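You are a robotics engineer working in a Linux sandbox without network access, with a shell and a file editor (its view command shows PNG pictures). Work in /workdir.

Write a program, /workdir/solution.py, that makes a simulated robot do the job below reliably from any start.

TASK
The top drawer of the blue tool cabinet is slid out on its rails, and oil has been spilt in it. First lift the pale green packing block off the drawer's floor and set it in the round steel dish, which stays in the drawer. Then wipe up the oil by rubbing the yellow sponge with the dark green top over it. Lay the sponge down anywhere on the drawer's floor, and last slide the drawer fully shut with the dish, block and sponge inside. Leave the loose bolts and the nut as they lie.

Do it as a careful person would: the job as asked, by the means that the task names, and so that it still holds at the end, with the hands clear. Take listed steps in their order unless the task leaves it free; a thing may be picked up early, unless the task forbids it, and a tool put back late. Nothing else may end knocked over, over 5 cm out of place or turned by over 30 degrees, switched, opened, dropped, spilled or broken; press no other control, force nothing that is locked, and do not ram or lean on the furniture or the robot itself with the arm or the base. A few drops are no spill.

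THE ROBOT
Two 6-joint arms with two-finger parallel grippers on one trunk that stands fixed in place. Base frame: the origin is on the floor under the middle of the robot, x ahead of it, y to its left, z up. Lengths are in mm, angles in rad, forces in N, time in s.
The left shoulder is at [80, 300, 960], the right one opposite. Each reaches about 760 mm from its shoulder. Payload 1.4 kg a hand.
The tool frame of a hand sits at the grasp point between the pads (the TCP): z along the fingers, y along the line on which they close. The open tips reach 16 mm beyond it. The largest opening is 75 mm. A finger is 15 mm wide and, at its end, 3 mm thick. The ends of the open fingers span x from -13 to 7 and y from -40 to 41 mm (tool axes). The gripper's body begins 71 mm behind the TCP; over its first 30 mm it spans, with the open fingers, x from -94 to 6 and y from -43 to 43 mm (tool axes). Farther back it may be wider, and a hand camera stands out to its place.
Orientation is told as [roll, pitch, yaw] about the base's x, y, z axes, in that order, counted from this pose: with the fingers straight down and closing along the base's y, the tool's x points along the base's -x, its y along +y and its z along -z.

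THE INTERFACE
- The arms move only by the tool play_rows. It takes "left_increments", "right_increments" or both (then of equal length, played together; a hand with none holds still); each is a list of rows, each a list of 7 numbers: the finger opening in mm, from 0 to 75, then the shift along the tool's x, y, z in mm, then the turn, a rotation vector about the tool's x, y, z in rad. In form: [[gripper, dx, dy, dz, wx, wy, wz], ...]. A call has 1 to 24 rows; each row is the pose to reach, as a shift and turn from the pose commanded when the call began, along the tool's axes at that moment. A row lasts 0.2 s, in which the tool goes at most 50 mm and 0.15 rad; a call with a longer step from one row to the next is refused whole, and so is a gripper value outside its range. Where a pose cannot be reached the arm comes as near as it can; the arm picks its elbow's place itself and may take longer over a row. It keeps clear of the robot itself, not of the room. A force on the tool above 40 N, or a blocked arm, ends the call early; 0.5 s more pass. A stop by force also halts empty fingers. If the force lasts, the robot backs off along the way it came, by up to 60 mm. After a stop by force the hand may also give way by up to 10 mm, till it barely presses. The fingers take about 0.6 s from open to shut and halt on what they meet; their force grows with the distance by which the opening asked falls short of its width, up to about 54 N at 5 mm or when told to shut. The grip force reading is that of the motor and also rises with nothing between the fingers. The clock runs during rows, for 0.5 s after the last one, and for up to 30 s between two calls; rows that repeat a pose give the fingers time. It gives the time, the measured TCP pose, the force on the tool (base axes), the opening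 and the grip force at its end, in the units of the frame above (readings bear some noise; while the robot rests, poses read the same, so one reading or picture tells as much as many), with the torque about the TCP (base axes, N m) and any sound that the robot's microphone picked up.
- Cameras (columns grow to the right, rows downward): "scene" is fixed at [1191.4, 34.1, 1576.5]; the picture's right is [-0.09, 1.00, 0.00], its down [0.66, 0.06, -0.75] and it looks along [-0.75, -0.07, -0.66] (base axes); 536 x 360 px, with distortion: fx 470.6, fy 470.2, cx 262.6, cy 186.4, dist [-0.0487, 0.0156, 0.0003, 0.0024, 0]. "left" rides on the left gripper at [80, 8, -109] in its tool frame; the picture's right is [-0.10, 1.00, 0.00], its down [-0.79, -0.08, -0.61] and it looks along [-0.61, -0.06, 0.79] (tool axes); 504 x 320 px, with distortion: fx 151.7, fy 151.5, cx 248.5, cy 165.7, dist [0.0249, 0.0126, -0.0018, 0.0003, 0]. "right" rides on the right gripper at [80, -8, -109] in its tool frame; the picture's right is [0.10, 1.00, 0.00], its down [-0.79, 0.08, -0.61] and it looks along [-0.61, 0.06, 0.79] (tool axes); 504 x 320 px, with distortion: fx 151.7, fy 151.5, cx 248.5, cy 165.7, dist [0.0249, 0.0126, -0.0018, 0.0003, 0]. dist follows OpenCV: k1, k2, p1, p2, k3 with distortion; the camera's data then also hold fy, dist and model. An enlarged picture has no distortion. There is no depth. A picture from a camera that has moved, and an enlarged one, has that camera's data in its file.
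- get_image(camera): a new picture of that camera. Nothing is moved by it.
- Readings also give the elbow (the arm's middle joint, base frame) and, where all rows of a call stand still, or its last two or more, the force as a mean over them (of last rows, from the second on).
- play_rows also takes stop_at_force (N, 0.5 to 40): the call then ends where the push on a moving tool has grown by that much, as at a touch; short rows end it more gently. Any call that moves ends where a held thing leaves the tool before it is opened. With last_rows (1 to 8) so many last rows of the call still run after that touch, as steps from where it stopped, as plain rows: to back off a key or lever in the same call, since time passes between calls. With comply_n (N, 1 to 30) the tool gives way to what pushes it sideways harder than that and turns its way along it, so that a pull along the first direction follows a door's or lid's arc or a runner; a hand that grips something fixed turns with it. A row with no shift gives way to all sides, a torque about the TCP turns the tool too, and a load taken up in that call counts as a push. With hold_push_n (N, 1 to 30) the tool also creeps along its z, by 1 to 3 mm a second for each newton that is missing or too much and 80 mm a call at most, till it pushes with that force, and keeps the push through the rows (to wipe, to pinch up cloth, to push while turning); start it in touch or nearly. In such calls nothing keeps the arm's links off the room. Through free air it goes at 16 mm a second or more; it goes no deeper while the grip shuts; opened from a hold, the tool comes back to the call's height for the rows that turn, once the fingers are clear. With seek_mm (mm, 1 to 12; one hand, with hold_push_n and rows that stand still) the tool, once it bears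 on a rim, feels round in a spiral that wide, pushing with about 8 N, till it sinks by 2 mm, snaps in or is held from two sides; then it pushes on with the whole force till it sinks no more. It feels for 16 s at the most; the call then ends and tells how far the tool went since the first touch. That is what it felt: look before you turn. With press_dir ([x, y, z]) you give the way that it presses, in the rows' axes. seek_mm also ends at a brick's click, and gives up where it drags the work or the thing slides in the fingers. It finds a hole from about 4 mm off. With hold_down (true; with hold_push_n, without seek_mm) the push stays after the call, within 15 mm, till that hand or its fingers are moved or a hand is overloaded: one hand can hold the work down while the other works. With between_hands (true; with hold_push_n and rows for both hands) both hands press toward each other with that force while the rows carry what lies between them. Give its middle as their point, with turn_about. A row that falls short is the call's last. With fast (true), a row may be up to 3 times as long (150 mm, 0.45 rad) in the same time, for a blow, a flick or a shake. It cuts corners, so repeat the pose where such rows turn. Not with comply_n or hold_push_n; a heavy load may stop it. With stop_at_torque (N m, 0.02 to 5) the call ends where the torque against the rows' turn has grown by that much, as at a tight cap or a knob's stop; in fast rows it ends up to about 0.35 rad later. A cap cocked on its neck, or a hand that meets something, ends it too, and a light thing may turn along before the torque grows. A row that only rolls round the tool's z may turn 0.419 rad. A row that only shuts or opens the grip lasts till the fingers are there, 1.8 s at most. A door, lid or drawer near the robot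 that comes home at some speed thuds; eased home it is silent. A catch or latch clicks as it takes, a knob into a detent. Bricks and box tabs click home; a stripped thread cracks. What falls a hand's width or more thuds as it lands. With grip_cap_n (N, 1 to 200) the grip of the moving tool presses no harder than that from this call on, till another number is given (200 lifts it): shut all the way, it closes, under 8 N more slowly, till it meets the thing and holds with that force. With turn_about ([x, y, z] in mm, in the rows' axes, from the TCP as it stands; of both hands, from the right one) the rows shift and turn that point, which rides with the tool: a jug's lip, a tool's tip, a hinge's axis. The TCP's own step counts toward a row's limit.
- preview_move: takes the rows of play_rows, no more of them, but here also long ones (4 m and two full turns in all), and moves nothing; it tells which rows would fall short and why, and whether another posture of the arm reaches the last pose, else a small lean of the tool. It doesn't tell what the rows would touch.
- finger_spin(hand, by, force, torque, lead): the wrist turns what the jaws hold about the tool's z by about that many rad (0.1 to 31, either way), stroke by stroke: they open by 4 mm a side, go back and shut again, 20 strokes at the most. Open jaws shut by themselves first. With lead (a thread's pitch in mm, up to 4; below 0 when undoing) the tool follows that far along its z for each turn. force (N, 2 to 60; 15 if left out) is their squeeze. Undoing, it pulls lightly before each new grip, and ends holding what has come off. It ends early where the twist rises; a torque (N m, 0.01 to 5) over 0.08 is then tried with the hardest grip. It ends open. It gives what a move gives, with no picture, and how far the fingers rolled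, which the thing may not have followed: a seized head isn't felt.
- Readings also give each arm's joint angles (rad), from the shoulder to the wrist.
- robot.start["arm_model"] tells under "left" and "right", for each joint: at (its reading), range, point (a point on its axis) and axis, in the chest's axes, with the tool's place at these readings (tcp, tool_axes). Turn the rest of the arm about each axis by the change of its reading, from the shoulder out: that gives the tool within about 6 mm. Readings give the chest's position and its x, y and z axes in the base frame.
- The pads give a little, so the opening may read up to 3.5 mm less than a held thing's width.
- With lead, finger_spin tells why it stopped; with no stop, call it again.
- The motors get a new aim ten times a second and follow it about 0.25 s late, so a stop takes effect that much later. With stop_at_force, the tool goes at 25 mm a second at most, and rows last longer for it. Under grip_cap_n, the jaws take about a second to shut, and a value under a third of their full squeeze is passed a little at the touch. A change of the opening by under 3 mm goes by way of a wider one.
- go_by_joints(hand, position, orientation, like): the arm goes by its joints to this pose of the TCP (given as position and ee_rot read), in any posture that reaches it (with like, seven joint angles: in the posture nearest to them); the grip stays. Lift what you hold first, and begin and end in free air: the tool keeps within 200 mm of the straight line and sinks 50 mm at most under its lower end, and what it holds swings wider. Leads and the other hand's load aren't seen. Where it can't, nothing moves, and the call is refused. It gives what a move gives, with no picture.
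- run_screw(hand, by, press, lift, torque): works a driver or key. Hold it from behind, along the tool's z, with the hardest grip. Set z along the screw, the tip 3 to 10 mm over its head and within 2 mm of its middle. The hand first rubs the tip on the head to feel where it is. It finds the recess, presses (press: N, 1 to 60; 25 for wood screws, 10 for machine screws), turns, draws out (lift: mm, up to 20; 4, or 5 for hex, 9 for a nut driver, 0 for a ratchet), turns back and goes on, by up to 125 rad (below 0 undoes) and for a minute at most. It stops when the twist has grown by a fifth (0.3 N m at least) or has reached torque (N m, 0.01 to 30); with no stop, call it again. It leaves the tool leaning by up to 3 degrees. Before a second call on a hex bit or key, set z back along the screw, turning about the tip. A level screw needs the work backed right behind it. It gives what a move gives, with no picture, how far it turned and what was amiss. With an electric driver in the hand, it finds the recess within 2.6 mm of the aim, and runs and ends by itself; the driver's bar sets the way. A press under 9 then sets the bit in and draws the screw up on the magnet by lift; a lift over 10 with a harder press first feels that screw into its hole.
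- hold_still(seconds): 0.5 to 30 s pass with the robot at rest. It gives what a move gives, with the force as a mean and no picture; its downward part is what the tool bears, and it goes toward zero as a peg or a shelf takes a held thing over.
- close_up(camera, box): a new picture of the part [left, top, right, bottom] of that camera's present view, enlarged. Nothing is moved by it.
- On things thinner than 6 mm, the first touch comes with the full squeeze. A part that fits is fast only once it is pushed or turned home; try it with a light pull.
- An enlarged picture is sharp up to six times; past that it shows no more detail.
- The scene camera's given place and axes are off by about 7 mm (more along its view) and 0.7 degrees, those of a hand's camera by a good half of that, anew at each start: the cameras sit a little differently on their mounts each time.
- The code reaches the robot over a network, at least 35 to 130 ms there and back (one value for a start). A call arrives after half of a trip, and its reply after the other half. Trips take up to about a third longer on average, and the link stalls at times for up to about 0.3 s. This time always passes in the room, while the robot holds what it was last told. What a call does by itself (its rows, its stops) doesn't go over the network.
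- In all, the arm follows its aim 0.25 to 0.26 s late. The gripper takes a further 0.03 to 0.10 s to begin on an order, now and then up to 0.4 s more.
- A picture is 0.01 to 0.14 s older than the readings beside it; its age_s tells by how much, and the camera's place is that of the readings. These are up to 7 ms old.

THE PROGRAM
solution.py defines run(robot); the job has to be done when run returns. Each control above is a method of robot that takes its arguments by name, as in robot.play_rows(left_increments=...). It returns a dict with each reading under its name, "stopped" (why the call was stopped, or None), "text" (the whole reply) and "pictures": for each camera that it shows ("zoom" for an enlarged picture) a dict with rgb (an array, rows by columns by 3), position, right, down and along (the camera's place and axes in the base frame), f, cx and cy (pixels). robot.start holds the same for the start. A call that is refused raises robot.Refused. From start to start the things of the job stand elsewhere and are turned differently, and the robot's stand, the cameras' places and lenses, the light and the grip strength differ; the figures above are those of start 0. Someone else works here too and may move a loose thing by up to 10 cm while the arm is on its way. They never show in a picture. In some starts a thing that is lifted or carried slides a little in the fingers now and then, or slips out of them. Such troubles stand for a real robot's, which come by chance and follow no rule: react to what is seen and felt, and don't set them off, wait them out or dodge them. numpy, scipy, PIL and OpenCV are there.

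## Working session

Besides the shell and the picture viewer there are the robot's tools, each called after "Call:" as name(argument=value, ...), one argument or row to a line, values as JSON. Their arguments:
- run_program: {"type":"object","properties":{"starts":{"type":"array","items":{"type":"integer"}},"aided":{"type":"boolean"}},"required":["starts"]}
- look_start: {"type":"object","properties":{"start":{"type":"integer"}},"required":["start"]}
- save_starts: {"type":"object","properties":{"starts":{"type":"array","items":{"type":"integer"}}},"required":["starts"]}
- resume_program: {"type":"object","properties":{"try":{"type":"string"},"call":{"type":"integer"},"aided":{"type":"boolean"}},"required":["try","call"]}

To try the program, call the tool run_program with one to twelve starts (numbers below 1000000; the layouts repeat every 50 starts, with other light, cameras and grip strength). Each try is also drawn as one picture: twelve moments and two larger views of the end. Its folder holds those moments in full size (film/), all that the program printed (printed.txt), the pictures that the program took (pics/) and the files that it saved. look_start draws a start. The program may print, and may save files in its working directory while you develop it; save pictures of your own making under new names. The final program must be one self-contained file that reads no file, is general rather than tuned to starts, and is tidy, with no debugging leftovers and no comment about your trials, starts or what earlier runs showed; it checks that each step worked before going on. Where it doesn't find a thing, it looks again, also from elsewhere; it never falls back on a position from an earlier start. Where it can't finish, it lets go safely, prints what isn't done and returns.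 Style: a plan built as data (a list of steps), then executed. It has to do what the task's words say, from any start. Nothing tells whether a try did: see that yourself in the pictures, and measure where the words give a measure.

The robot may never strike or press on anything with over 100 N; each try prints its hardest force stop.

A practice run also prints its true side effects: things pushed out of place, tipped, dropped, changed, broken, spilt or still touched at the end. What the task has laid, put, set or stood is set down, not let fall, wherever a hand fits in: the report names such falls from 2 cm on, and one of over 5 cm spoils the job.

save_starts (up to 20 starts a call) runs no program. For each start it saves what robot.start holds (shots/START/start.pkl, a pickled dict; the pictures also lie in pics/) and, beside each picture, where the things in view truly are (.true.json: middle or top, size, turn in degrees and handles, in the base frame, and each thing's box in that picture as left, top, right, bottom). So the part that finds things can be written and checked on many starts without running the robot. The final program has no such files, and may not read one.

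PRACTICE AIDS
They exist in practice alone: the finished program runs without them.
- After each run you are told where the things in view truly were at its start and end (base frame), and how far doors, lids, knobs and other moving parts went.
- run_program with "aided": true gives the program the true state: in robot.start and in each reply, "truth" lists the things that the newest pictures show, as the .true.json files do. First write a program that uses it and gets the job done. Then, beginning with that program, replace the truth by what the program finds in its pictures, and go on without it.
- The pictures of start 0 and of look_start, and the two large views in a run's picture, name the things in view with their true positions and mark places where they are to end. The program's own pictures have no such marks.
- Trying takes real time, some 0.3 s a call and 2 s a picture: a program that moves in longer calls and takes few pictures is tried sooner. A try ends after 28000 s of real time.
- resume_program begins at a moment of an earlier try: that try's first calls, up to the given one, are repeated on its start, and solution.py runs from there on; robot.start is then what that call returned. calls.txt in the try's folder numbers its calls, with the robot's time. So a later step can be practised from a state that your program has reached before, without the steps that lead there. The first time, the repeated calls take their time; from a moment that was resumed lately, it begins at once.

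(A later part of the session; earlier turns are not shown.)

View /workdir/dev/sheet0.png

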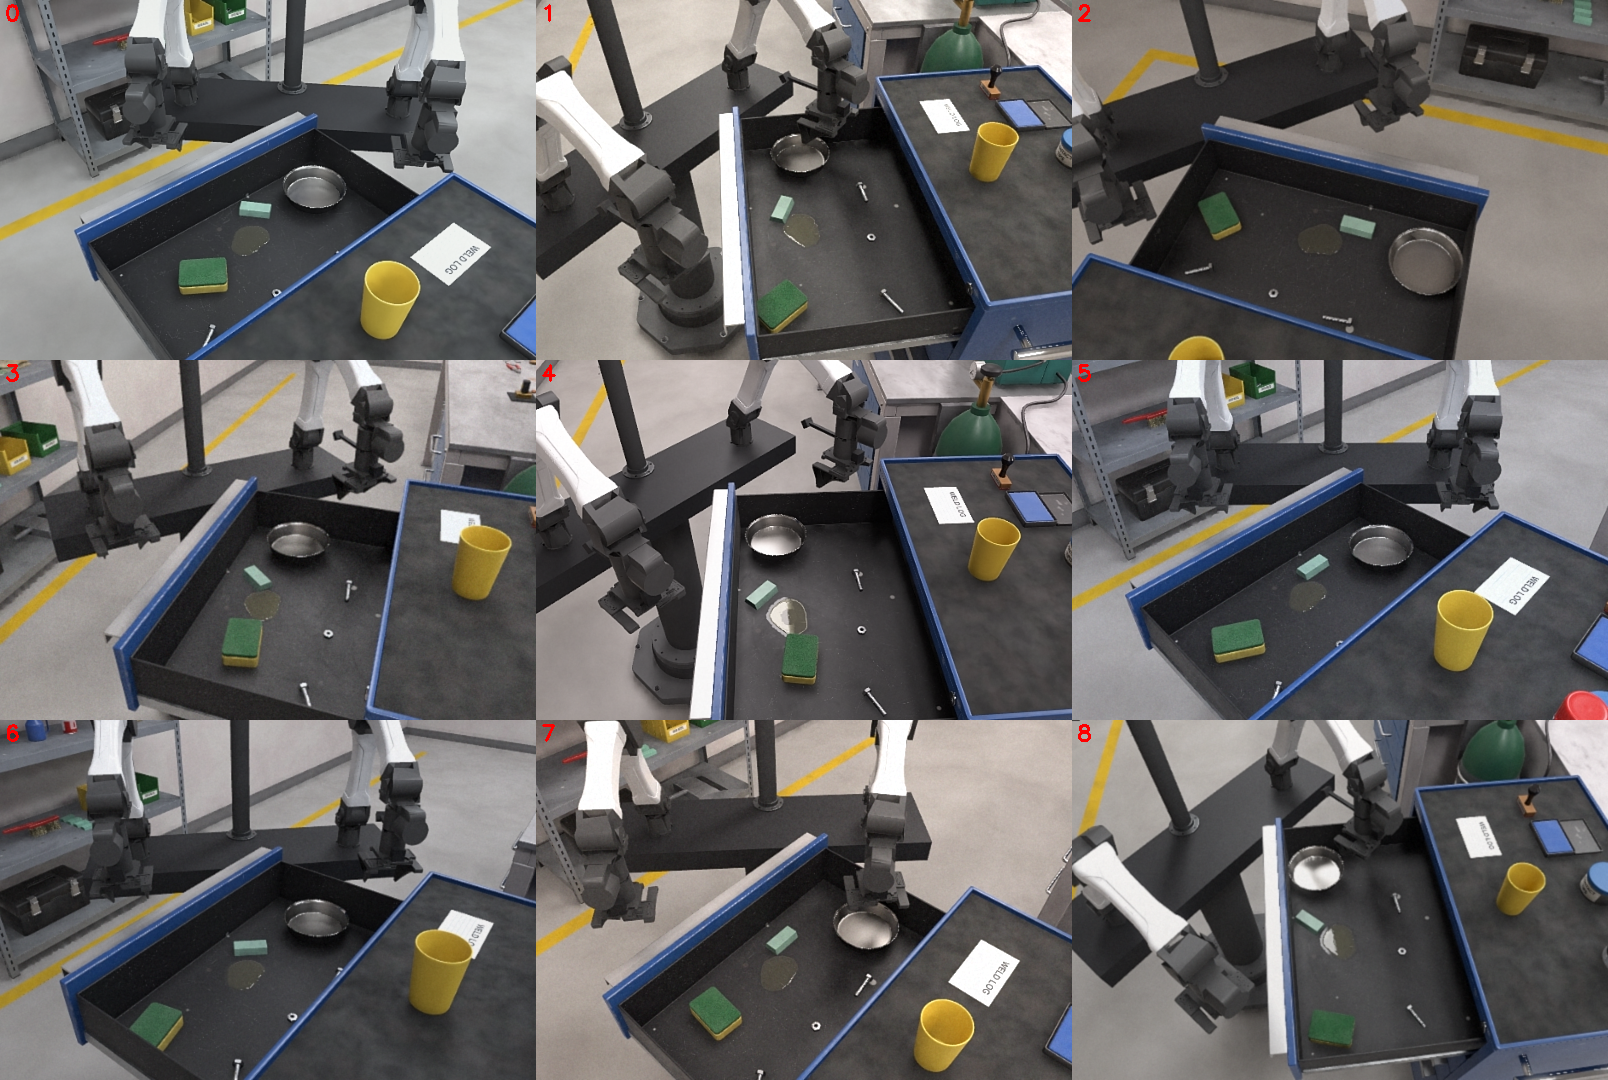

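View /workdir/dev/sheet1.png

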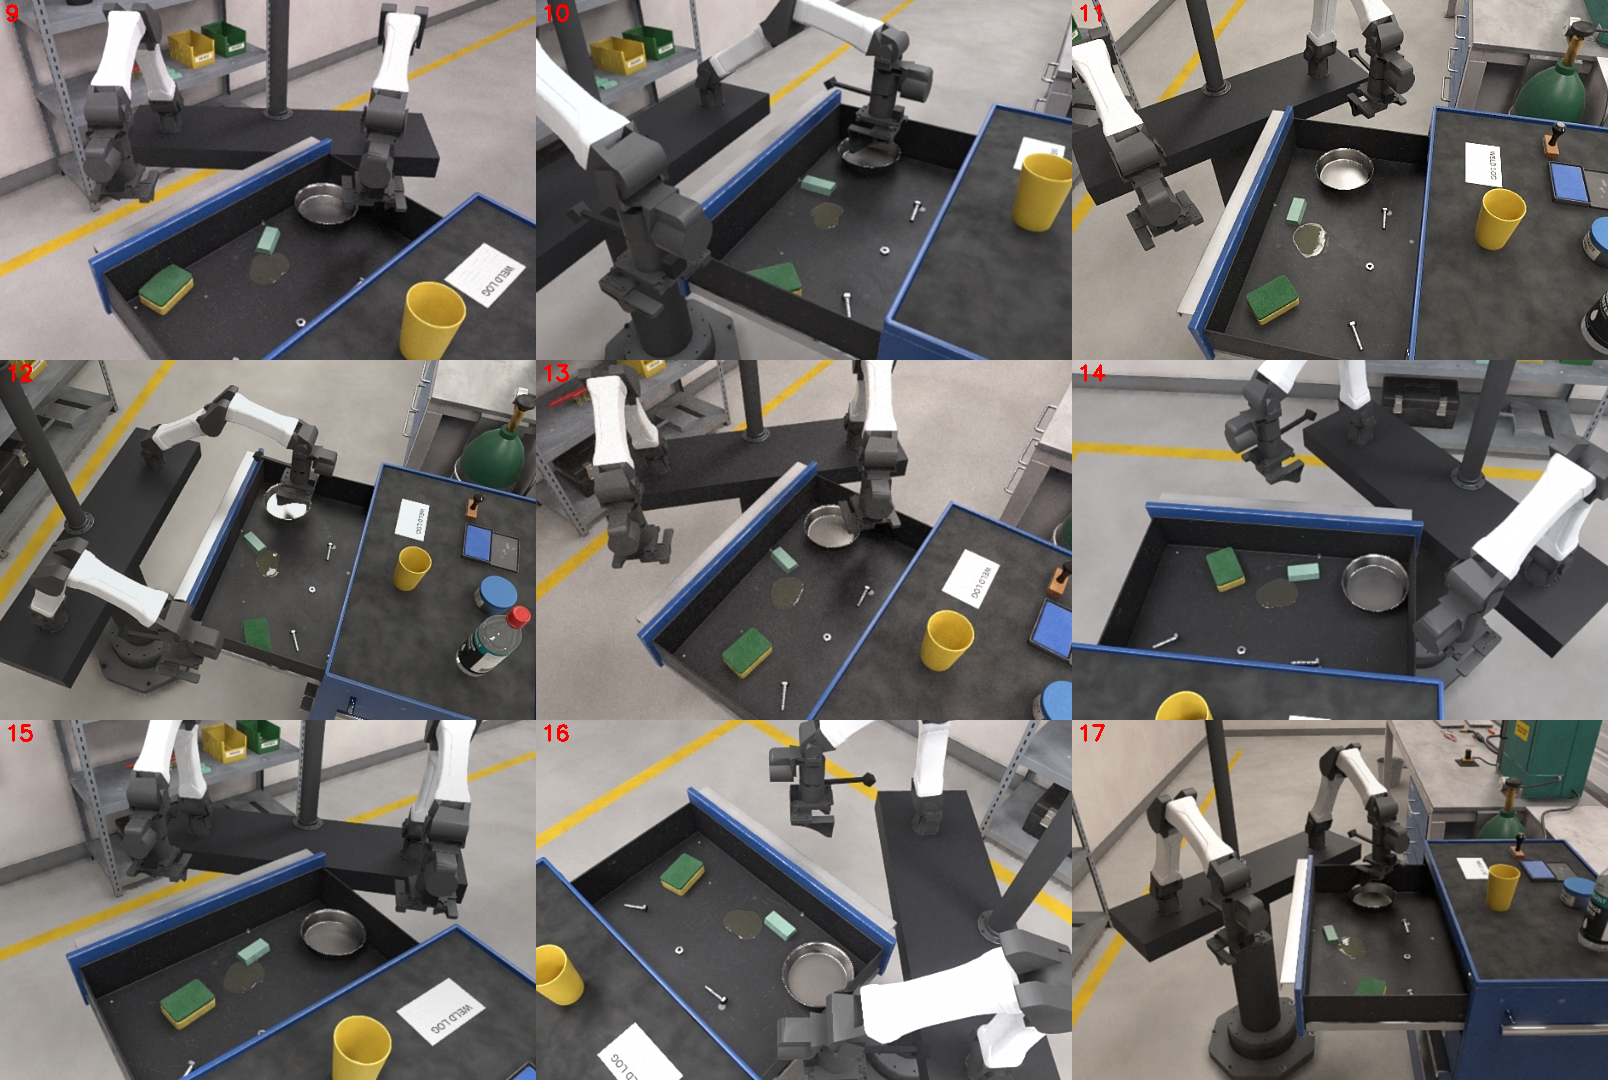

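View /workdir/dev/sheet2.png

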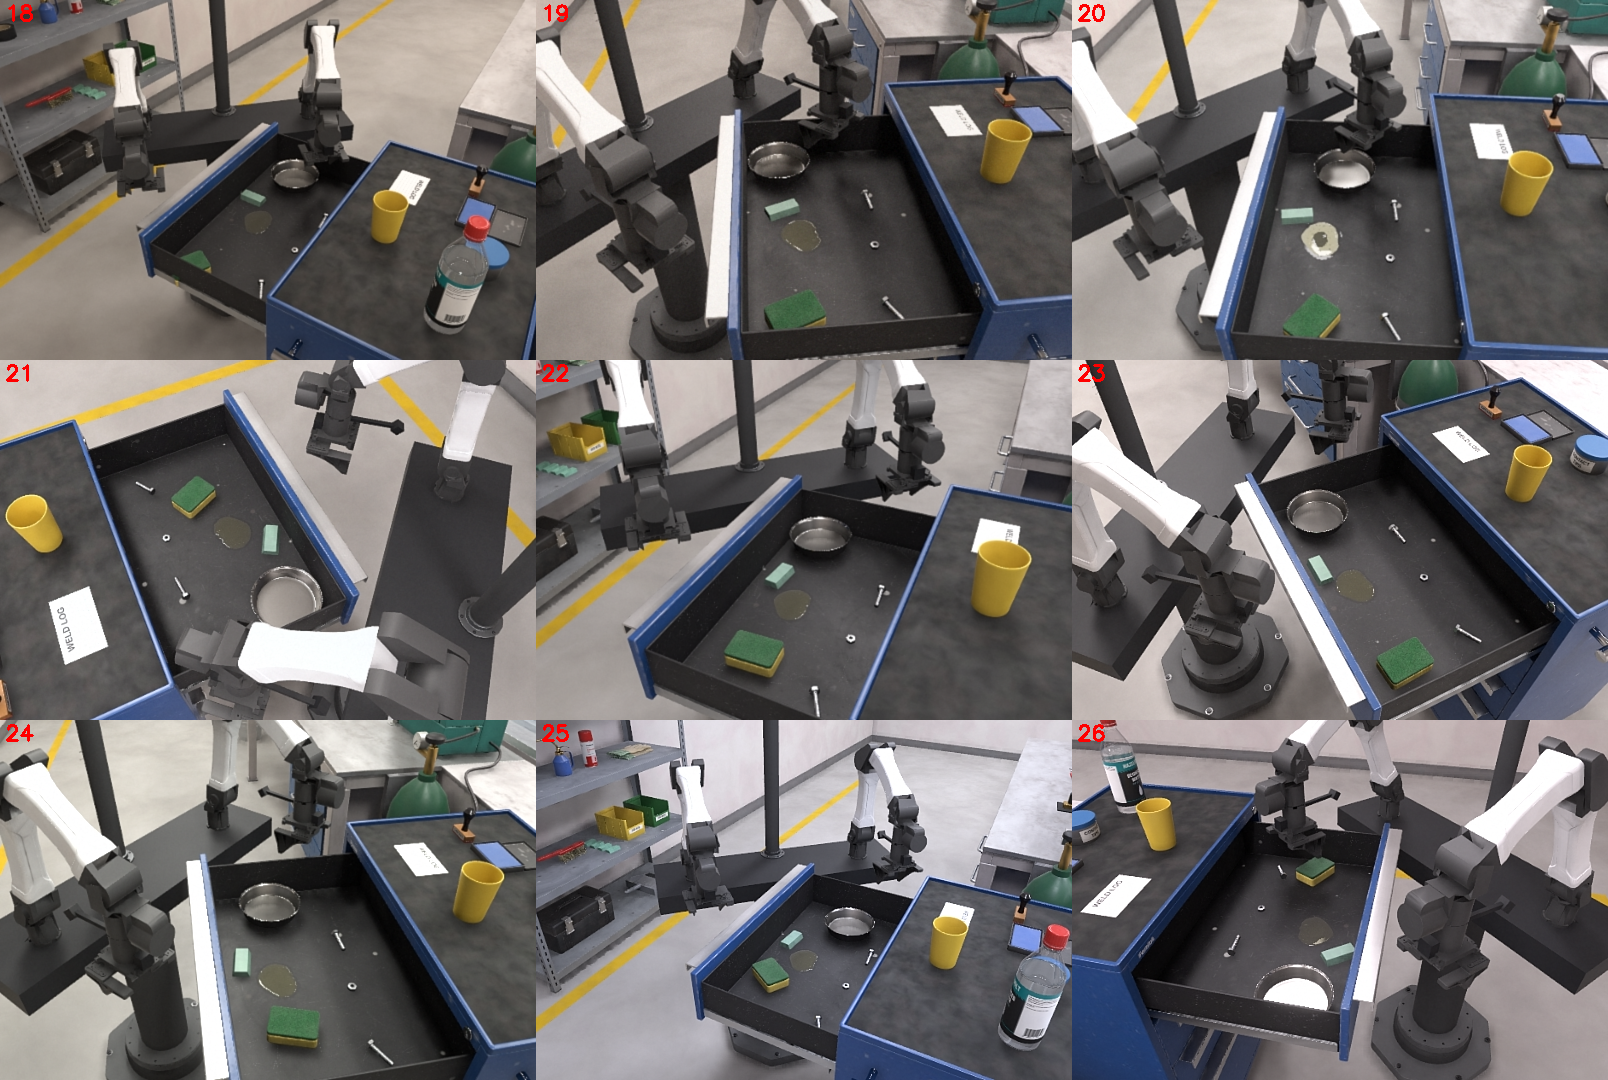

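```bash
cd /workdir; cat > dev/tab.py <<'E'
import pickle, numpy as np, json
def load(s): return pickle.load(open(f'/workdir/shots/{s}/start.pkl','rb'))
def truth(s):
    T={}
    for c in ('left','right','scene'):
        for x in json.load(open(f'/workdir/shots/{s}/pics/000_{c}.true.json'))['things']: T[x['name']+('' if x['name']!='bolt' else str(x['centre']))]=x
    return T
if __name__=='__main__':
  for s in range(50):
    d=load(s);T=truth(s)
    I=T['top tool cabinet drawer inside']; D=T['top tool cabinet drawer']
    c=np.array(I['top'][:2]); a=np.array(D['axis'][:2]); a/=np.linalg.norm(a); l=np.array([a[1],-a[0]])
    def uv(p): 
        p=np.array(p[:2])-c; return f"({p@a:4.0f},{p@l:4.0f})"
    sp=T['sponge']; 
    print(s,'c',c.astype(int),int(I['top'][2]),int(I['yaw']),'now',int(D['now']),'blk',uv(T['packing block']['centre']),int((T['packing block']['yaw']-I['yaw'])%180),'dish',uv(T['steel parts dish']['centre']),'sp',uv(sp['centre']),[uv(x['centre']) for n,x in T.items() if n.startswith('bolt') or n=='nut'],'cam',d['pictures']['scene']['position'].astype(int))
E
python3 dev/tab.py
```

```text
0 c [577  -3] 795 -45 now 375 blk ( 148,  67) 131 dish (  94, 203) sp (  58,-141) [] cam [1191   34 1576]
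1 c [577  68] 795 -45 now 375 blk ( 125,  63) 154 dish (  59, 224) sp ( 159,-200) ['( -76,  89)', '( -63, -49)'] cam [ 919 -521 1581]
2 c [563 -11] 795 -135 now 375 blk ( 140,  69) 0 dish (  83, 227) sp (  69,-229) ['( -62,-216)', '( -63, -49)'] cam [ 976 -163 1678]
3 c [577  -3] 795 -45 now 375 blk ( 124,  74) 50 dish (  67, 210) sp (  83,-131) ['( -77,  90)'] cam [1191 -413 1448]
4 c [648  -3] 795 -45 now 375 blk ( 147,  61) 137 dish ( 109, 225) sp (  71,-117) ['( -76,  91)', '( -63, -49)'] cam [1017 -534 1611]
5 c [577  -3] 795 -45 now 375 blk ( 139,  70) 0 dish (  55, 209) sp (  80,-186) [] cam [1233  -11 1525]
6 c [577  -3] 795 -45 now 375 blk ( 126,  74) 131 dish (  45, 219) sp ( 111,-228) ['( -77,  90)'] cam [1276 -163 1444]
7 c [577  68] 795 -45 now 375 blk ( 140,  69) 0 dish (   8, 214) sp ( 105,-165) ['( -76,  89)', '( -63, -49)'] cam [1130    4 1642]
8 c [577  68] 795 -45 now 375 blk ( 156,  62) 46 dish ( 125, 210) sp ( 132,-222) ['( -76,  89)', '( -63, -49)'] cam [ 818 -383 1737]
9 c [577  68] 795 -45 now 375 blk ( 144,  49) 32 dish ( 123, 215) sp ( 167,-201) ['( -76,  89)', '( -63, -49)'] cam [1213   48 1550]
10 c [606  90] 795 -90 now 375 blk ( 147,  80) 93 dish (  86, 225) sp (  75,-239) ['( -76,  90)', '( -63, -49)', '( -61,-215)'] cam [ 849 -617 1433]
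11 c [612  33] 795 -45 now 375 blk ( 140,  69) 0 dish (  45, 206) sp ( 123,-177) ['( -76,  89)'] cam [1085 -315 1644]
12 c [606  90] 795 -90 now 375 blk ( 145,  51) 58 dish (  93, 213) sp (  37,-242) ['( -76,  90)', '( -63, -49)', '( -61,-215)'] cam [ 736 -618 1982]
13 c [577  68] 795 -45 now 375 blk ( 147,  75) 74 dish (  93, 218) sp (  59,-184) ['( -76,  89)', '( -63, -49)'] cam [1080  -56 1683]
14 c [577  -3] 795 -45 now 375 blk ( 148,  53) 13 dish ( 114, 223) sp ( 131,-129) ['( -77,  90)'] cam [ 768  467 1719]
15 c [577  -3] 795 -45 now 375 blk ( 132,  55) 10 dish (  59, 226) sp (  74,-139) [] cam [1173  108 1586]
16 c [577  -3] 795 -45 now 375 blk ( 139,  70) 0 dish (  95, 224) sp (  74,-203) ['( -77,  90)'] cam [ 414  517 1744]
17 c [577  68] 795 -45 now 375 blk ( 148,  53) 13 dish (  16, 222) sp (  52,-210) ['( -76,  89)', '( -63, -49)'] cam [1238 -769 1626]
18 c [577  68] 795 -45 now 375 blk ( 152,  78) 89 dish (  86, 213) sp ( 127,-256) ['( -76,  89)', '( -63, -49)'] cam [1507 -201 1705]
19 c [577  68] 795 -45 now 375 blk ( 122,  78) 111 dish ( 120, 225) sp ( 117,-216) ['( -76,  89)', '( -63, -49)'] cam [ 980 -538 1513]
20 c [577  68] 795 -45 now 375 blk ( 147,  61) 99 dish (  46, 200) sp (  84,-220) ['( -76,  89)', '( -63, -49)'] cam [1042 -425 1563]
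21 c [577  -3] 795 -45 now 375 blk ( 157,  64) 150 dish ( 114, 226) sp (  37,-125) ['( -77,  90)'] cam [ 242  468 1747]
22 c [577  -3] 795 -45 now 375 blk ( 151,  69) 173 dish ( 114, 220) sp (  83,-166) ['( -77,  90)'] cam [1229 -289 1470]
23 c [577  -3] 795 -45 now 375 blk ( 139,  70) 0 dish (  78, 220) sp (  91,-217) ['( -77,  90)'] cam [ 683 -669 1640]
24 c [577  -3] 795 -45 now 375 blk ( 156,  59) 170 dish (  63, 220) sp (  84,-135) ['( -77,  90)'] cam [ 885 -655 1549]
25 c [577  -3] 795 -45 now 375 blk ( 158,  63) 174 dish (  25, 189) sp ( 128,-114) ['( -77,  90)'] cam [1511 -408 1641]
26 c [563 -82] 795 -135 now 375 blk ( 157,  71) 126 dish ( 101, 226) sp (  34,-225) ['( -62,-216)', '( -63, -49)', '( -76,  89)'] cam [ 894  634 1470]
27 c [563 -11] 795 -135 now 375 blk ( 148,  74) 61 dish (  67, 221) sp (  48,-242) ['( -62,-216)', '( -63, -49)'] cam [1235  106 1414]
28 c [606  90] 795 -90 now 375 blk ( 156,  58) 178 dish (  33, 209) sp (  39,-231) ['( -76,  90)', '( -63, -49)', '( -61,-215)'] cam [1062   26 1655]
29 c [606  90] 795 -90 now 375 blk ( 153,  62) 163 dish ( 100, 209) sp (  96,-266) ['( -76,  90)', '( -63, -49)', '( -61,-215)'] cam [1098  349 1547]
30 c [577  68] 795 -45 now 375 blk ( 151,  71) 145 dish (  88, 225) sp ( 129,-205) ['( -76,  89)', '( -63, -49)'] cam [ 829 -421 1712]
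31 c [577  68] 795 -45 now 375 blk ( 141,  87) 101 dish (  43, 211) sp ( 116,-249) ['( -76,  89)', '( -63, -49)'] cam [1236  -59 1511]
32 c [577  68] 795 -45 now 375 blk ( 156,  64) 119 dish (  58, 216) sp (  54,-183) ['( -76,  89)', '( -63, -49)'] cam [1078 -159 1663]
33 c [577  -3] 795 -45 now 375 blk ( 139,  70) 0 dish ( 116, 221) sp ( 118,-162) ['( -77,  90)'] cam [1206 -117 1557]
34 c [563 -82] 795 -135 now 375 blk ( 136,  54) 44 dish (  62, 192) sp (  55,-221) ['( -62,-216)', '( -63, -49)', '( -76,  89)'] cam [ 817  611 1538]
35 c [ 634 -153] 795 -135 now 375 blk ( 146,  52) 114 dish ( 124, 185) sp ( 139,-140) ['( -61,-215)', '( -62, -49)', '( -76,  90)'] cam [1022  414 1621]
36 c [577  -3] 795 -45 now 375 blk ( 123,  64) 72 dish ( -14, 222) sp (  54,-164) ['( -77,  90)'] cam [ 867 -460 1717]
37 c [577  68] 795 -45 now 375 blk ( 140,  69) 0 dish ( 104, 210) sp ( 133,-255) ['( -76,  89)', '( -63, -49)'] cam [1143  132 1620]
38 c [577  -3] 795 -45 now 375 blk ( 135,  67) 48 dish (  76, 218) sp ( 115,-216) [] cam [1543 -237 1663]
39 c [577  -3] 795 -45 now 375 blk ( 135,  64) 60 dish (  47, 221) sp ( 120,-203) [] cam [1265   -4 1478]
40 c [577  -3] 795 -45 now 375 blk ( 122,  70) 92 dish (  29, 190) sp ( 129,-230) ['( -77,  90)'] cam [ 728  479 1720]
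41 c [577  -3] 795 -45 now 375 blk ( 149,  66) 71 dish (  85, 221) sp ( 174,-223) ['( -77,  90)'] cam [ 726  513 1704]
42 c [577  68] 795 -45 now 375 blk ( 127,  68) 87 dish ( -28, 226) sp (  62,-184) ['( -76,  89)'] cam [ 869  577 1624]
43 c [577  68] 795 -45 now 375 blk ( 157,  75) 109 dish (  89, 221) sp ( 132,-255) ['( -76,  89)', '( -63, -49)'] cam [1087 -137 1662]
44 c [577  68] 795 -45 now 375 blk ( 138,  56) 110 dish ( 115, 223) sp (  48,-168) ['( -76,  89)', '( -63, -49)'] cam [1094 -452 1481]
45 c [577  68] 795 -45 now 375 blk ( 129,  77) 105 dish (  74, 215) sp (  47,-150) ['( -76,  89)', '( -63, -49)'] cam [ 792 -547 1636]
46 c [577  -3] 795 -45 now 375 blk ( 148,  60) 170 dish (  96, 223) sp (  61,-134) [] cam [ 827  543 1630]
47 c [577  68] 795 -45 now 375 blk ( 157,  62) 8 dish ( 114, 206) sp (  52,-181) ['( -76,  89)', '( -63, -49)'] cam [1081   17 1686]
48 c [577  68] 795 -45 now 375 blk ( 152,  59) 123 dish (  93, 206) sp ( 133,-191) ['( -76,  89)'] cam [1251   28 1497]
49 c [577  -3] 795 -45 now 375 blk ( 152,  81) 120 dish (  92, 225) sp (  66,-146) ['( -77,  90)'] cam [1009 -622 1476]
```

```bash
cd /workdir; cat > solution.py <<'E'
import numpy as np, pickle, time
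def run(robot):
    out=[]
    def show(r):
        print(r['text']); print({k:(list(v.keys()) if k=='pictures' else None) for k,v in r.items() if k=='pictures'}, [k for k in r])
        for c,p in r.get('pictures',{}).items(): print(c,{a:(b.shape if a=='rgb' else b) for a,b in p.items()})
        out.append(r)
    show(robot.close_up(camera='scene',box=[200,10,380,150]))
    show(robot.close_up(camera='scene',box=[170,140,330,290]))
    show(robot.close_up(camera='scene',box=[120,60,420,360]))
    show(robot.play_rows(left_increments=[[75,0,0,-20*i,0,0,0] for i in range(1,8)]))
    show(robot.preview_move(left_increments=[[75,-600,0,0,0,0,0]]))
    show(robot.hold_still(seconds=0.5))
    show(robot.close_up(camera='left',box=[130,60,370,300]))
    pickle.dump(out,open('out.pkl','wb'))
E
```

```text
(no output)
```

Call:
run_program(
  starts=[24],
  aided=true,
)

```text
start 24: the program ran to its end; ended at 4 s after 7 calls; force stops 0; side effects: sponge was laid on the spill, not wiped over it; picture: runs/005_start24/film.png
truly, at the start (base frame, mm): packing block middle [425.0, -71.0, 803.0], turned 125.0 degrees; steel parts dish middle [377.0, 108.0, 816.0], turned 158.0 degrees; sponge middle [613.0, -158.0, 811.0]; top tool cabinet drawer inside top [577.0, -3.0, 795.0], turned -45.0 degrees; top tool cabinet drawer middle [506.0, -74.0, 838.0], slid to 375.0 (shut 0.0, open 375.0); bolt middle [568.0, 115.0, 803.0], turned -41.0 degrees; index card middle [658.0, 304.0, 961.0], turned -45.0 degrees; rubber stamp middle [707.0, 467.0, 997.0], turned -45.0 degrees
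truly, at the end (base frame, mm): packing block middle [425.0, -71.0, 803.0], turned 125.0 degrees; steel parts dish middle [377.0, 108.0, 816.0], turned 158.0 degrees; sponge middle [613.0, -158.0, 811.0]; top tool cabinet drawer inside top [577.0, -3.0, 795.0], turned -45.0 degrees; top tool cabinet drawer middle [506.0, -74.0, 838.0], slid to 375.0 (shut 0.0, open 375.0); index card middle [658.0, 304.0, 961.0], turned -45.0 degrees; bolt middle [568.0, 115.0, 803.0], turned -41.0 degrees; rubber stamp middle [707.0, 467.0, 997.0], turned -45.0 degrees
truly, parts that move: top tool cabinet drawer slides from 0 (shut) to 375 (open) mm: 375 at the start, 375 to 375 on the way, 375 at the end
ngles: [0.005, 0.138, 0.0, 2.065, 0.932, 1.564, -0.003]
right_elbow: [116.1, -300.1, 1221.1]
left joints allow a turn about the tool's z of: [2.094, -2.094]
chest position: [0.2, 0.1, 960.0]
chest axes: [[1.0, 0.0, 0.0], [0.0, 1.0, 0.0], [0.0, 0.0, 1.0]]
{'pictures': []} ['stopped', 'text', 't', 'left_position', 'left_ee_rot', 'left_force', 'left_moment', 'left_width', 'left_finger_force', 'left_joint angles', 'left_elbow', 'right_position', 'right_ee_rot', 'right_force', 'right_moment', 'right_width', 'right_finger_force', 'right_joint angles', 'right_elbow', "left joints allow a turn about the tool's z of", 'chest position', 'chest axes', 'truth', 'pictures']
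left hand would fall short: row 1 (row 1: joint 4 at its end (1 is at the shoulder); short by 548.0 mm and 0.0 rad; no clear posture reaches the last pose from here)
{'pictures': []} ['stopped', 'text', 'left hand would fall short', 'truth', 'pictures']
t: 3.5
left_position: [304.5, 300.1, 1024.5]
left_ee_rot: [-0.009, -0.005, -0.001]
left_force: [-2.9, -0.7, -2.1]
left_mean force: [-2.84, -0.5, -2.52]
left_moment: [-0.01, -0.03, 0.08]
left_width: 74.9
left_finger_force: 0.1
left_joint angles: [-0.005, 0.07, 0.0, 1.574, 1.491, 1.562, -0.005]
left_elbow: [97.8, 300.2, 1223.0]
right_position: [307.0, -297.6, 884.4]
right_ee_rot: [0.007, -0.007, 0.009]
right_force: [0.1, -0.5, -0.3]
right_mean force: [-0.36, 0.24, 0.16]
right_moment: [0.04, 0.03, 0.02]
right_width: 74.9
right_finger_force: 0.1
right_joint angles: [0.005, 0.138, 0.0, 2.065, 0.932, 1.564, -0.003]
right_elbow: [116.1, -300.1, 1221.1]
chest position: [0.2, 0.1, 960.0]
chest axes: [[1.0, 0.0, 0.0], [0.0, 1.0, 0.0], [0.0, 0.0, 1.0]]
{'pictures': []} ['stopped', 'text', 't', 'left_position', 'left_ee_rot', 'left_force', 'left_mean force', 'left_moment', 'left_width', 'left_finger_force', 'left_joint angles', 'left_elbow', 'right_position', 'right_ee_rot', 'right_force', 'right_mean force', 'right_moment', 'right_width', 'right_finger_force', 'right_joint angles', 'right_elbow', 'chest position', 'chest axes', 'truth', 'pictures']
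1.35 times; it has an f, cx and cy of its own
{'pictures': ['zoom']} ['stopped', 'text', '1.35 times; it has an f, cx and cy of its own', 'truth', 'pictures']
zoom {'position': array([ 223.6,  308.8, 1133.1]), 'right': array([ 0.0989,  0.9951, -0.0083]), 'down': array([ 0.7833, -0.0728,  0.6174]), 'along': array([ 0.6138, -0.0675, -0.7866]), 'f': 205.3, 'cx': 250.1, 'cy': 140.7, 'age_s': 0.029, 'rgb': (319, 504, 3)}
```

```bash
cd /workdir; ls -R runs/005_start24 | head -50; cat runs/005_start24/calls.txt; head -c 2500 runs/005_start24/printed.txt; python3 -c "
import cv2,glob,numpy as np
f=sorted(glob.glob('runs/005_start24/pics/*zoom*.png')); print(f)
ims=[cv2.imread(x) for x in f]; print([i.shape for i in ims])
ims=[cv2.copyMakeBorder(i,0,540-i.shape[0],0,540-i.shape[1],0) for i in ims]
cv2.imwrite('dev/v.png',cv2.resize(np.vstack([np.hstack(ims[:2]),np.hstack(ims[2:4])]),None,fx=1.4,fy=1.4))
"
```

```text
runs/005_start24:
calls.txt
film
film.png
out.pkl
pics
printed.txt
solution.py

runs/005_start24/film:
00_0s.png
01_0s.png
02_0s.png
03_0s.png
04_0s.png
05_0s.png
06_4s.png
07_4s.png
08_4s.png
09_4s.png
10_4s.png
11_4s.png

runs/005_start24/pics:
000_left.json
000_left.png
000_right.json
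000_right.png
000_scene.json
000_scene.png
001_zoom.json
001_zoom.png
002_zoom.json
002_zoom.png
003_zoom.json
003_zoom.png
007_zoom.json
007_zoom.png
1 0.1 s close_up
2 0.1 s close_up
3 0.1 s close_up
4 2.4 s play_rows
5 2.4 s preview_move
6 3.5 s hold_still
7 3.5 s close_up
2.52 times; it has an f, cx and cy of its own
{'pictures': ['zoom']} ['stopped', 'text', '2.52 times; it has an f, cx and cy of its own', 'truth', 'pictures']
zoom {'position': array([ 885.7, -655.7, 1549.3]), 'right': array([0.8191, 0.5736, 0.    ]), 'down': array([ 0.3639, -0.5196, -0.773 ]), 'along': array([-0.4434,  0.6332, -0.6344]), 'f': 1187.2, 'cx': 198.7, 'cy': 449.0, 'age_s': 0.095, 'rgb': (357, 536, 3)}
2.37 times; it has an f, cx and cy of its own
{'pictures': ['zoom']} ['stopped', 'text', '2.37 times; it has an f, cx and cy of its own', 'truth', 'pictures']
zoom {'position': array([ 885.7, -655.7, 1549.3]), 'right': array([0.8191, 0.5736, 0.    ]), 'down': array([ 0.3639, -0.5196, -0.773 ]), 'along': array([-0.4434,  0.6332, -0.6344]), 'f': 1115.0, 'cx': 298.4, 'cy': 110.3, 'age_s': 0.078, 'rgb': (357, 536, 3)}
1.18 times; it has an f, cx and cy of its own
{'pictures': ['zoom']} ['stopped', 'text', '1.18 times; it has an f, cx and cy of its own', 'truth', 'pictures']
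zoom {'position': array([ 885.7, -655.7, 1549.3]), 'right': array([0.8191, 0.5736, 0.    ]), 'down': array([ 0.3639, -0.5196, -0.773 ]), 'along': array([-0.4434,  0.6332, -0.6344]), 'f': 554.0, 'cx': 259.6, 'cy': 150.2, 'age_s': 0.062, 'rgb': (357, 536, 3)}
t: 2.4
left_position: [304.3, 300.1, 1024.5]
left_ee_rot: [-0.009, -0.005, -0.001]
left_force: [-4.4, -0.7, -2.9]
left_moment: [0.04, -0.05, 0.03]
left_width: 74.9
left_finger_force: 0.2
left_joint angles: [-0.005, 0.07, 0.0, 1.576, 1.492, 1.562, -0.005]
left_elbow: [97.8, 300.2, 1223.0]
right_position: [306.9, -297.6, 884.4]
right_ee_rot: [0.007, -0.007, 0.01]
right_force: [-0.2, 0.2, 0.8]
right_moment: [0.01, -0.03, -0.02]
right_width: 74.9
right_finger_force: 0.1
right_joint angles: [0.005, 0.138, 0.0, 2.065, 0.932, 1.564, -0.003]
right_elbow: [116.1, -300.1, 1221.1]
left joints allow a turn about the tool's z of: [2.094, -2.094]
chest position: [0.2, 0.1, 960.0]
chest axes: [[1.0, 0.0, 0.0], [0.0, 1.0, 0.0], [0.0, 0.0, 1.0]]
{'pictures': []} ['stopped', 'text', 't', 'left_position', 'left_ee_rot', 'left_force', 'left_moment', 'left_width', 'left_finger_force', 'left_joint angles', 'left_elbow', 'right_position', 'right_ee_rot', 'right_force', 'right_moment', 'right_width', 'right_finger_force', 'right_joint angles', 'right_elbow', "left joints allow a turn about the tool's z of", 'chest position', 'chest axes', 'truth', 'pictures']
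left hand would fall short: row 1 (row 1: joint 4 at its end (1 is at the shoulder); short by['runs/005_start24/pics/001_zoom.png', 'runs/005_start24/pics/002_zoom.png', 'runs/005_start24/pics/003_zoom.png', 'runs/005_start24/pics/007_zoom.png']
[(357, 536, 3), (357, 536, 3), (357, 536, 3), (319, 504, 3)]
```

View /workdir/dev/v.png

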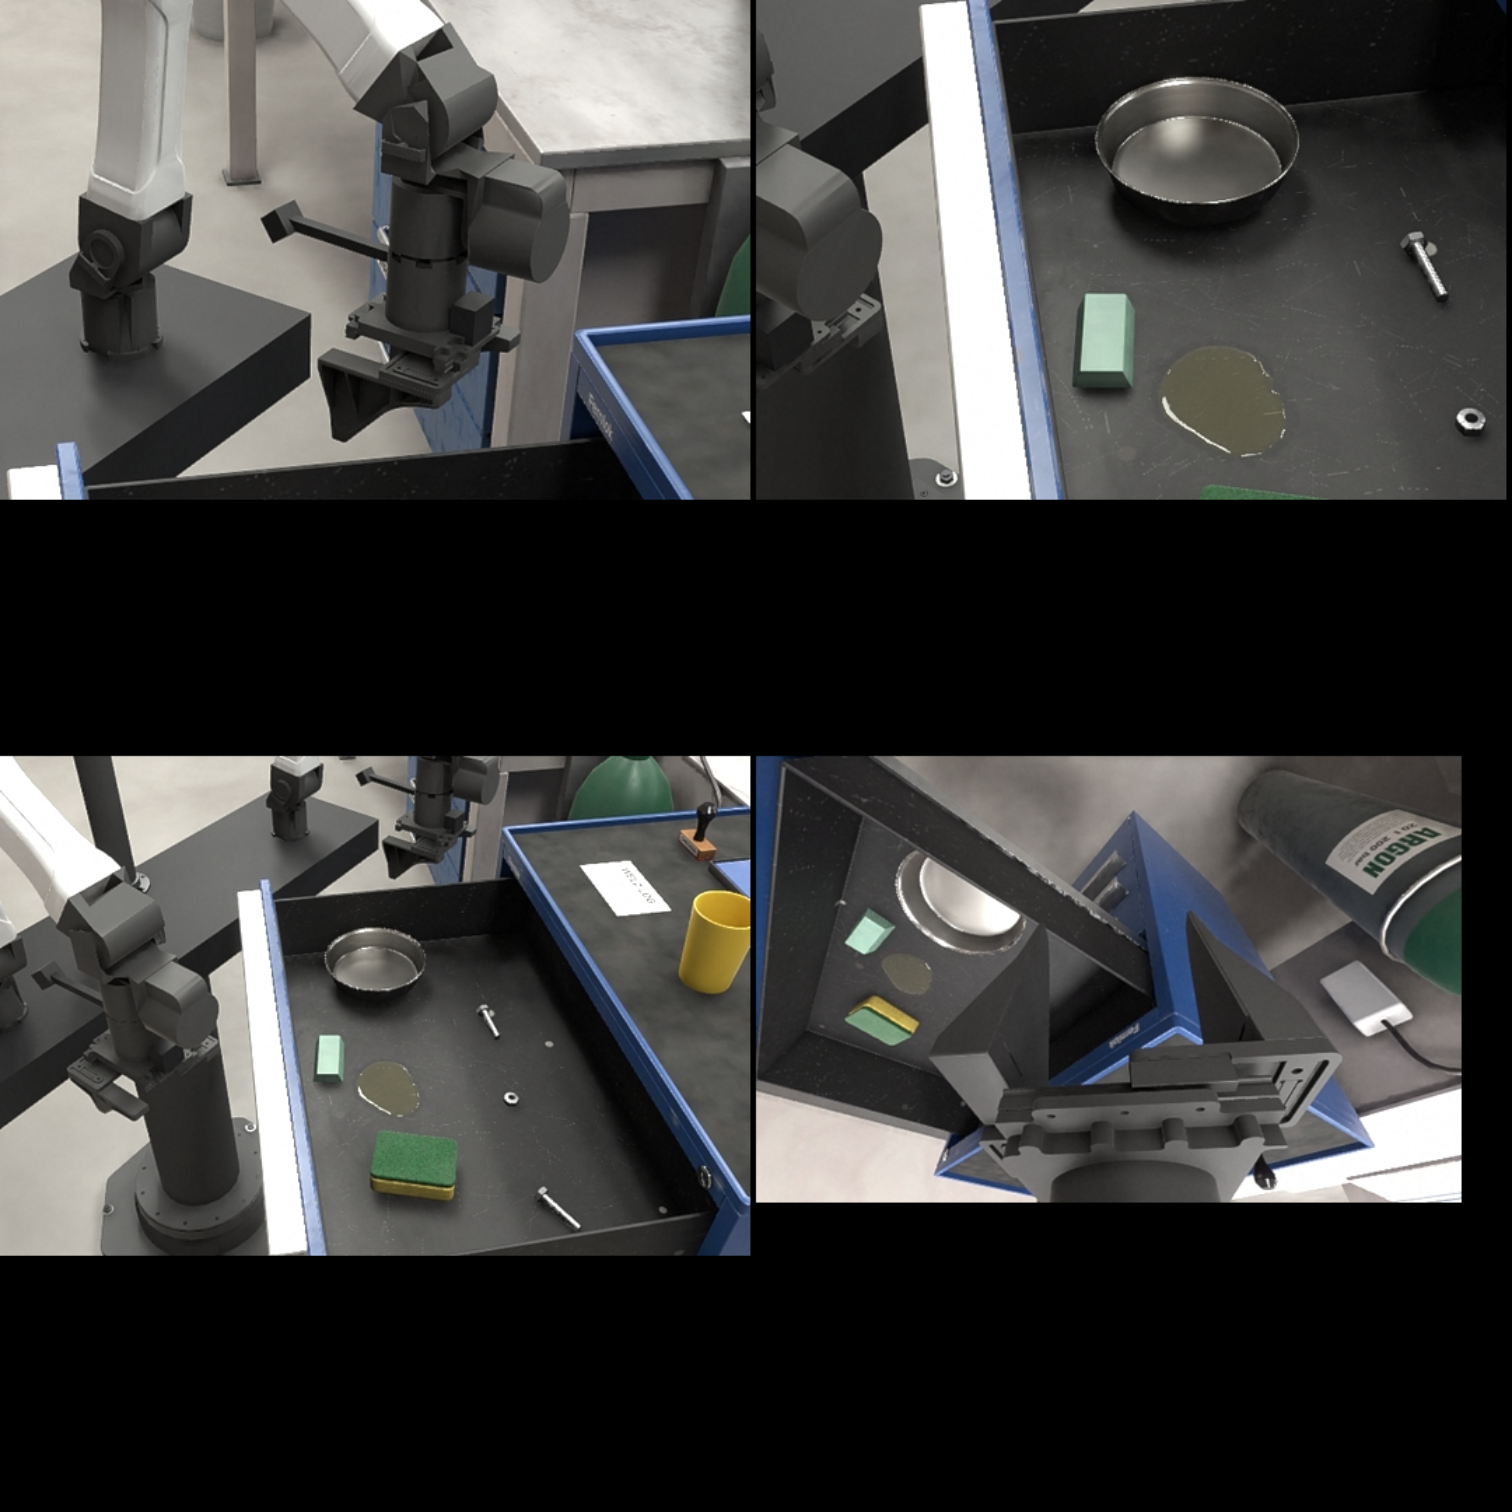

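```bash
cd /workdir; cat > dev/common.py <<'E'
import pickle, numpy as np, json, cv2
from scipy.spatial.transform import Rotation as Rot
def load(s): return pickle.load(open(f'/workdir/shots/{s}/start.pkl','rb'))
def truth(s,cams=('left','right','scene')):
    T={}
    for c in cams:
        for x in json.load(open(f'/workdir/shots/{s}/pics/000_{c}.true.json'))['things']: T[x['name']+('' if x['name']!='bolt' else str(x['centre']))]=x
    return T
def dframe(T):
    I=T['top tool cabinet drawer inside']; D=T['top tool cabinet drawer']
    a=np.array(D['axis']); a/=np.linalg.norm(a); 
    R=np.array([a,np.cross([0,0,1],a),[0,0,1]]).T
    return R,np.array([I['top'][0],I['top'][1],0.])
def proj(p,P,d=None):
    R=np.array([p['right'],p['down'],p['along']]); c=np.array(p['position'],float)
    if d is not None:
        R=R@Rot.from_rotvec(d[:3]).as_matrix().T; c=c+d[3:]
    X=(np.asarray(P,float)-c)@R.T
    x=X[...,0]/X[...,2];y=X[...,1]/X[...,2]
    if 'dist' in p:
        k1,k2,p1,p2,_=p['dist']; r=x*x+y*y; g=1+k1*r+k2*r*r
        x,y=x*g+2*p1*x*y+p2*(r+2*x*x), y*g+p1*(r+2*y*y)+2*p2*x*y
    return np.stack([x*p['f']+p['cx'],y*p.get('fy',p['f'])+p['cy']],-1)
E
cat > dev/rect.py <<'E'
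from common import *
rows=[]
for z in (795,930):
  ims=[]
  for s in (24,14,21,12):
    p=load(s)['pictures']['scene'];R,o=dframe(truth(s))
    u,v=np.meshgrid(np.arange(-300,330,1.6),np.arange(-400,400,1.6))
    P=np.stack([u,v,np.full_like(u,z)],-1)@R.T+o
    q=proj(p,P).astype(np.float32)
    im=cv2.remap(p['rgb'][:,:,::-1],q[...,0],q[...,1],cv2.INTER_CUBIC)
    im=(255*(im/255.)**0.7).astype(np.uint8)
    for a in range(-300,330,100): cv2.line(im,(int((a+300)/1.6),0),(int((a+300)/1.6),500),(0,0,255),1)
    for a in (-300,0,300): cv2.line(im,(0,int((a+400)/1.6)),(400,int((a+400)/1.6)),(0,0,255),1)
    ims.append(im[::-1])
  rows.append(np.hstack(ims))
cv2.imwrite('/workdir/dev/v.png',np.vstack(rows))
E
cd dev; python3 rect.py
```

```text
(no output)
```

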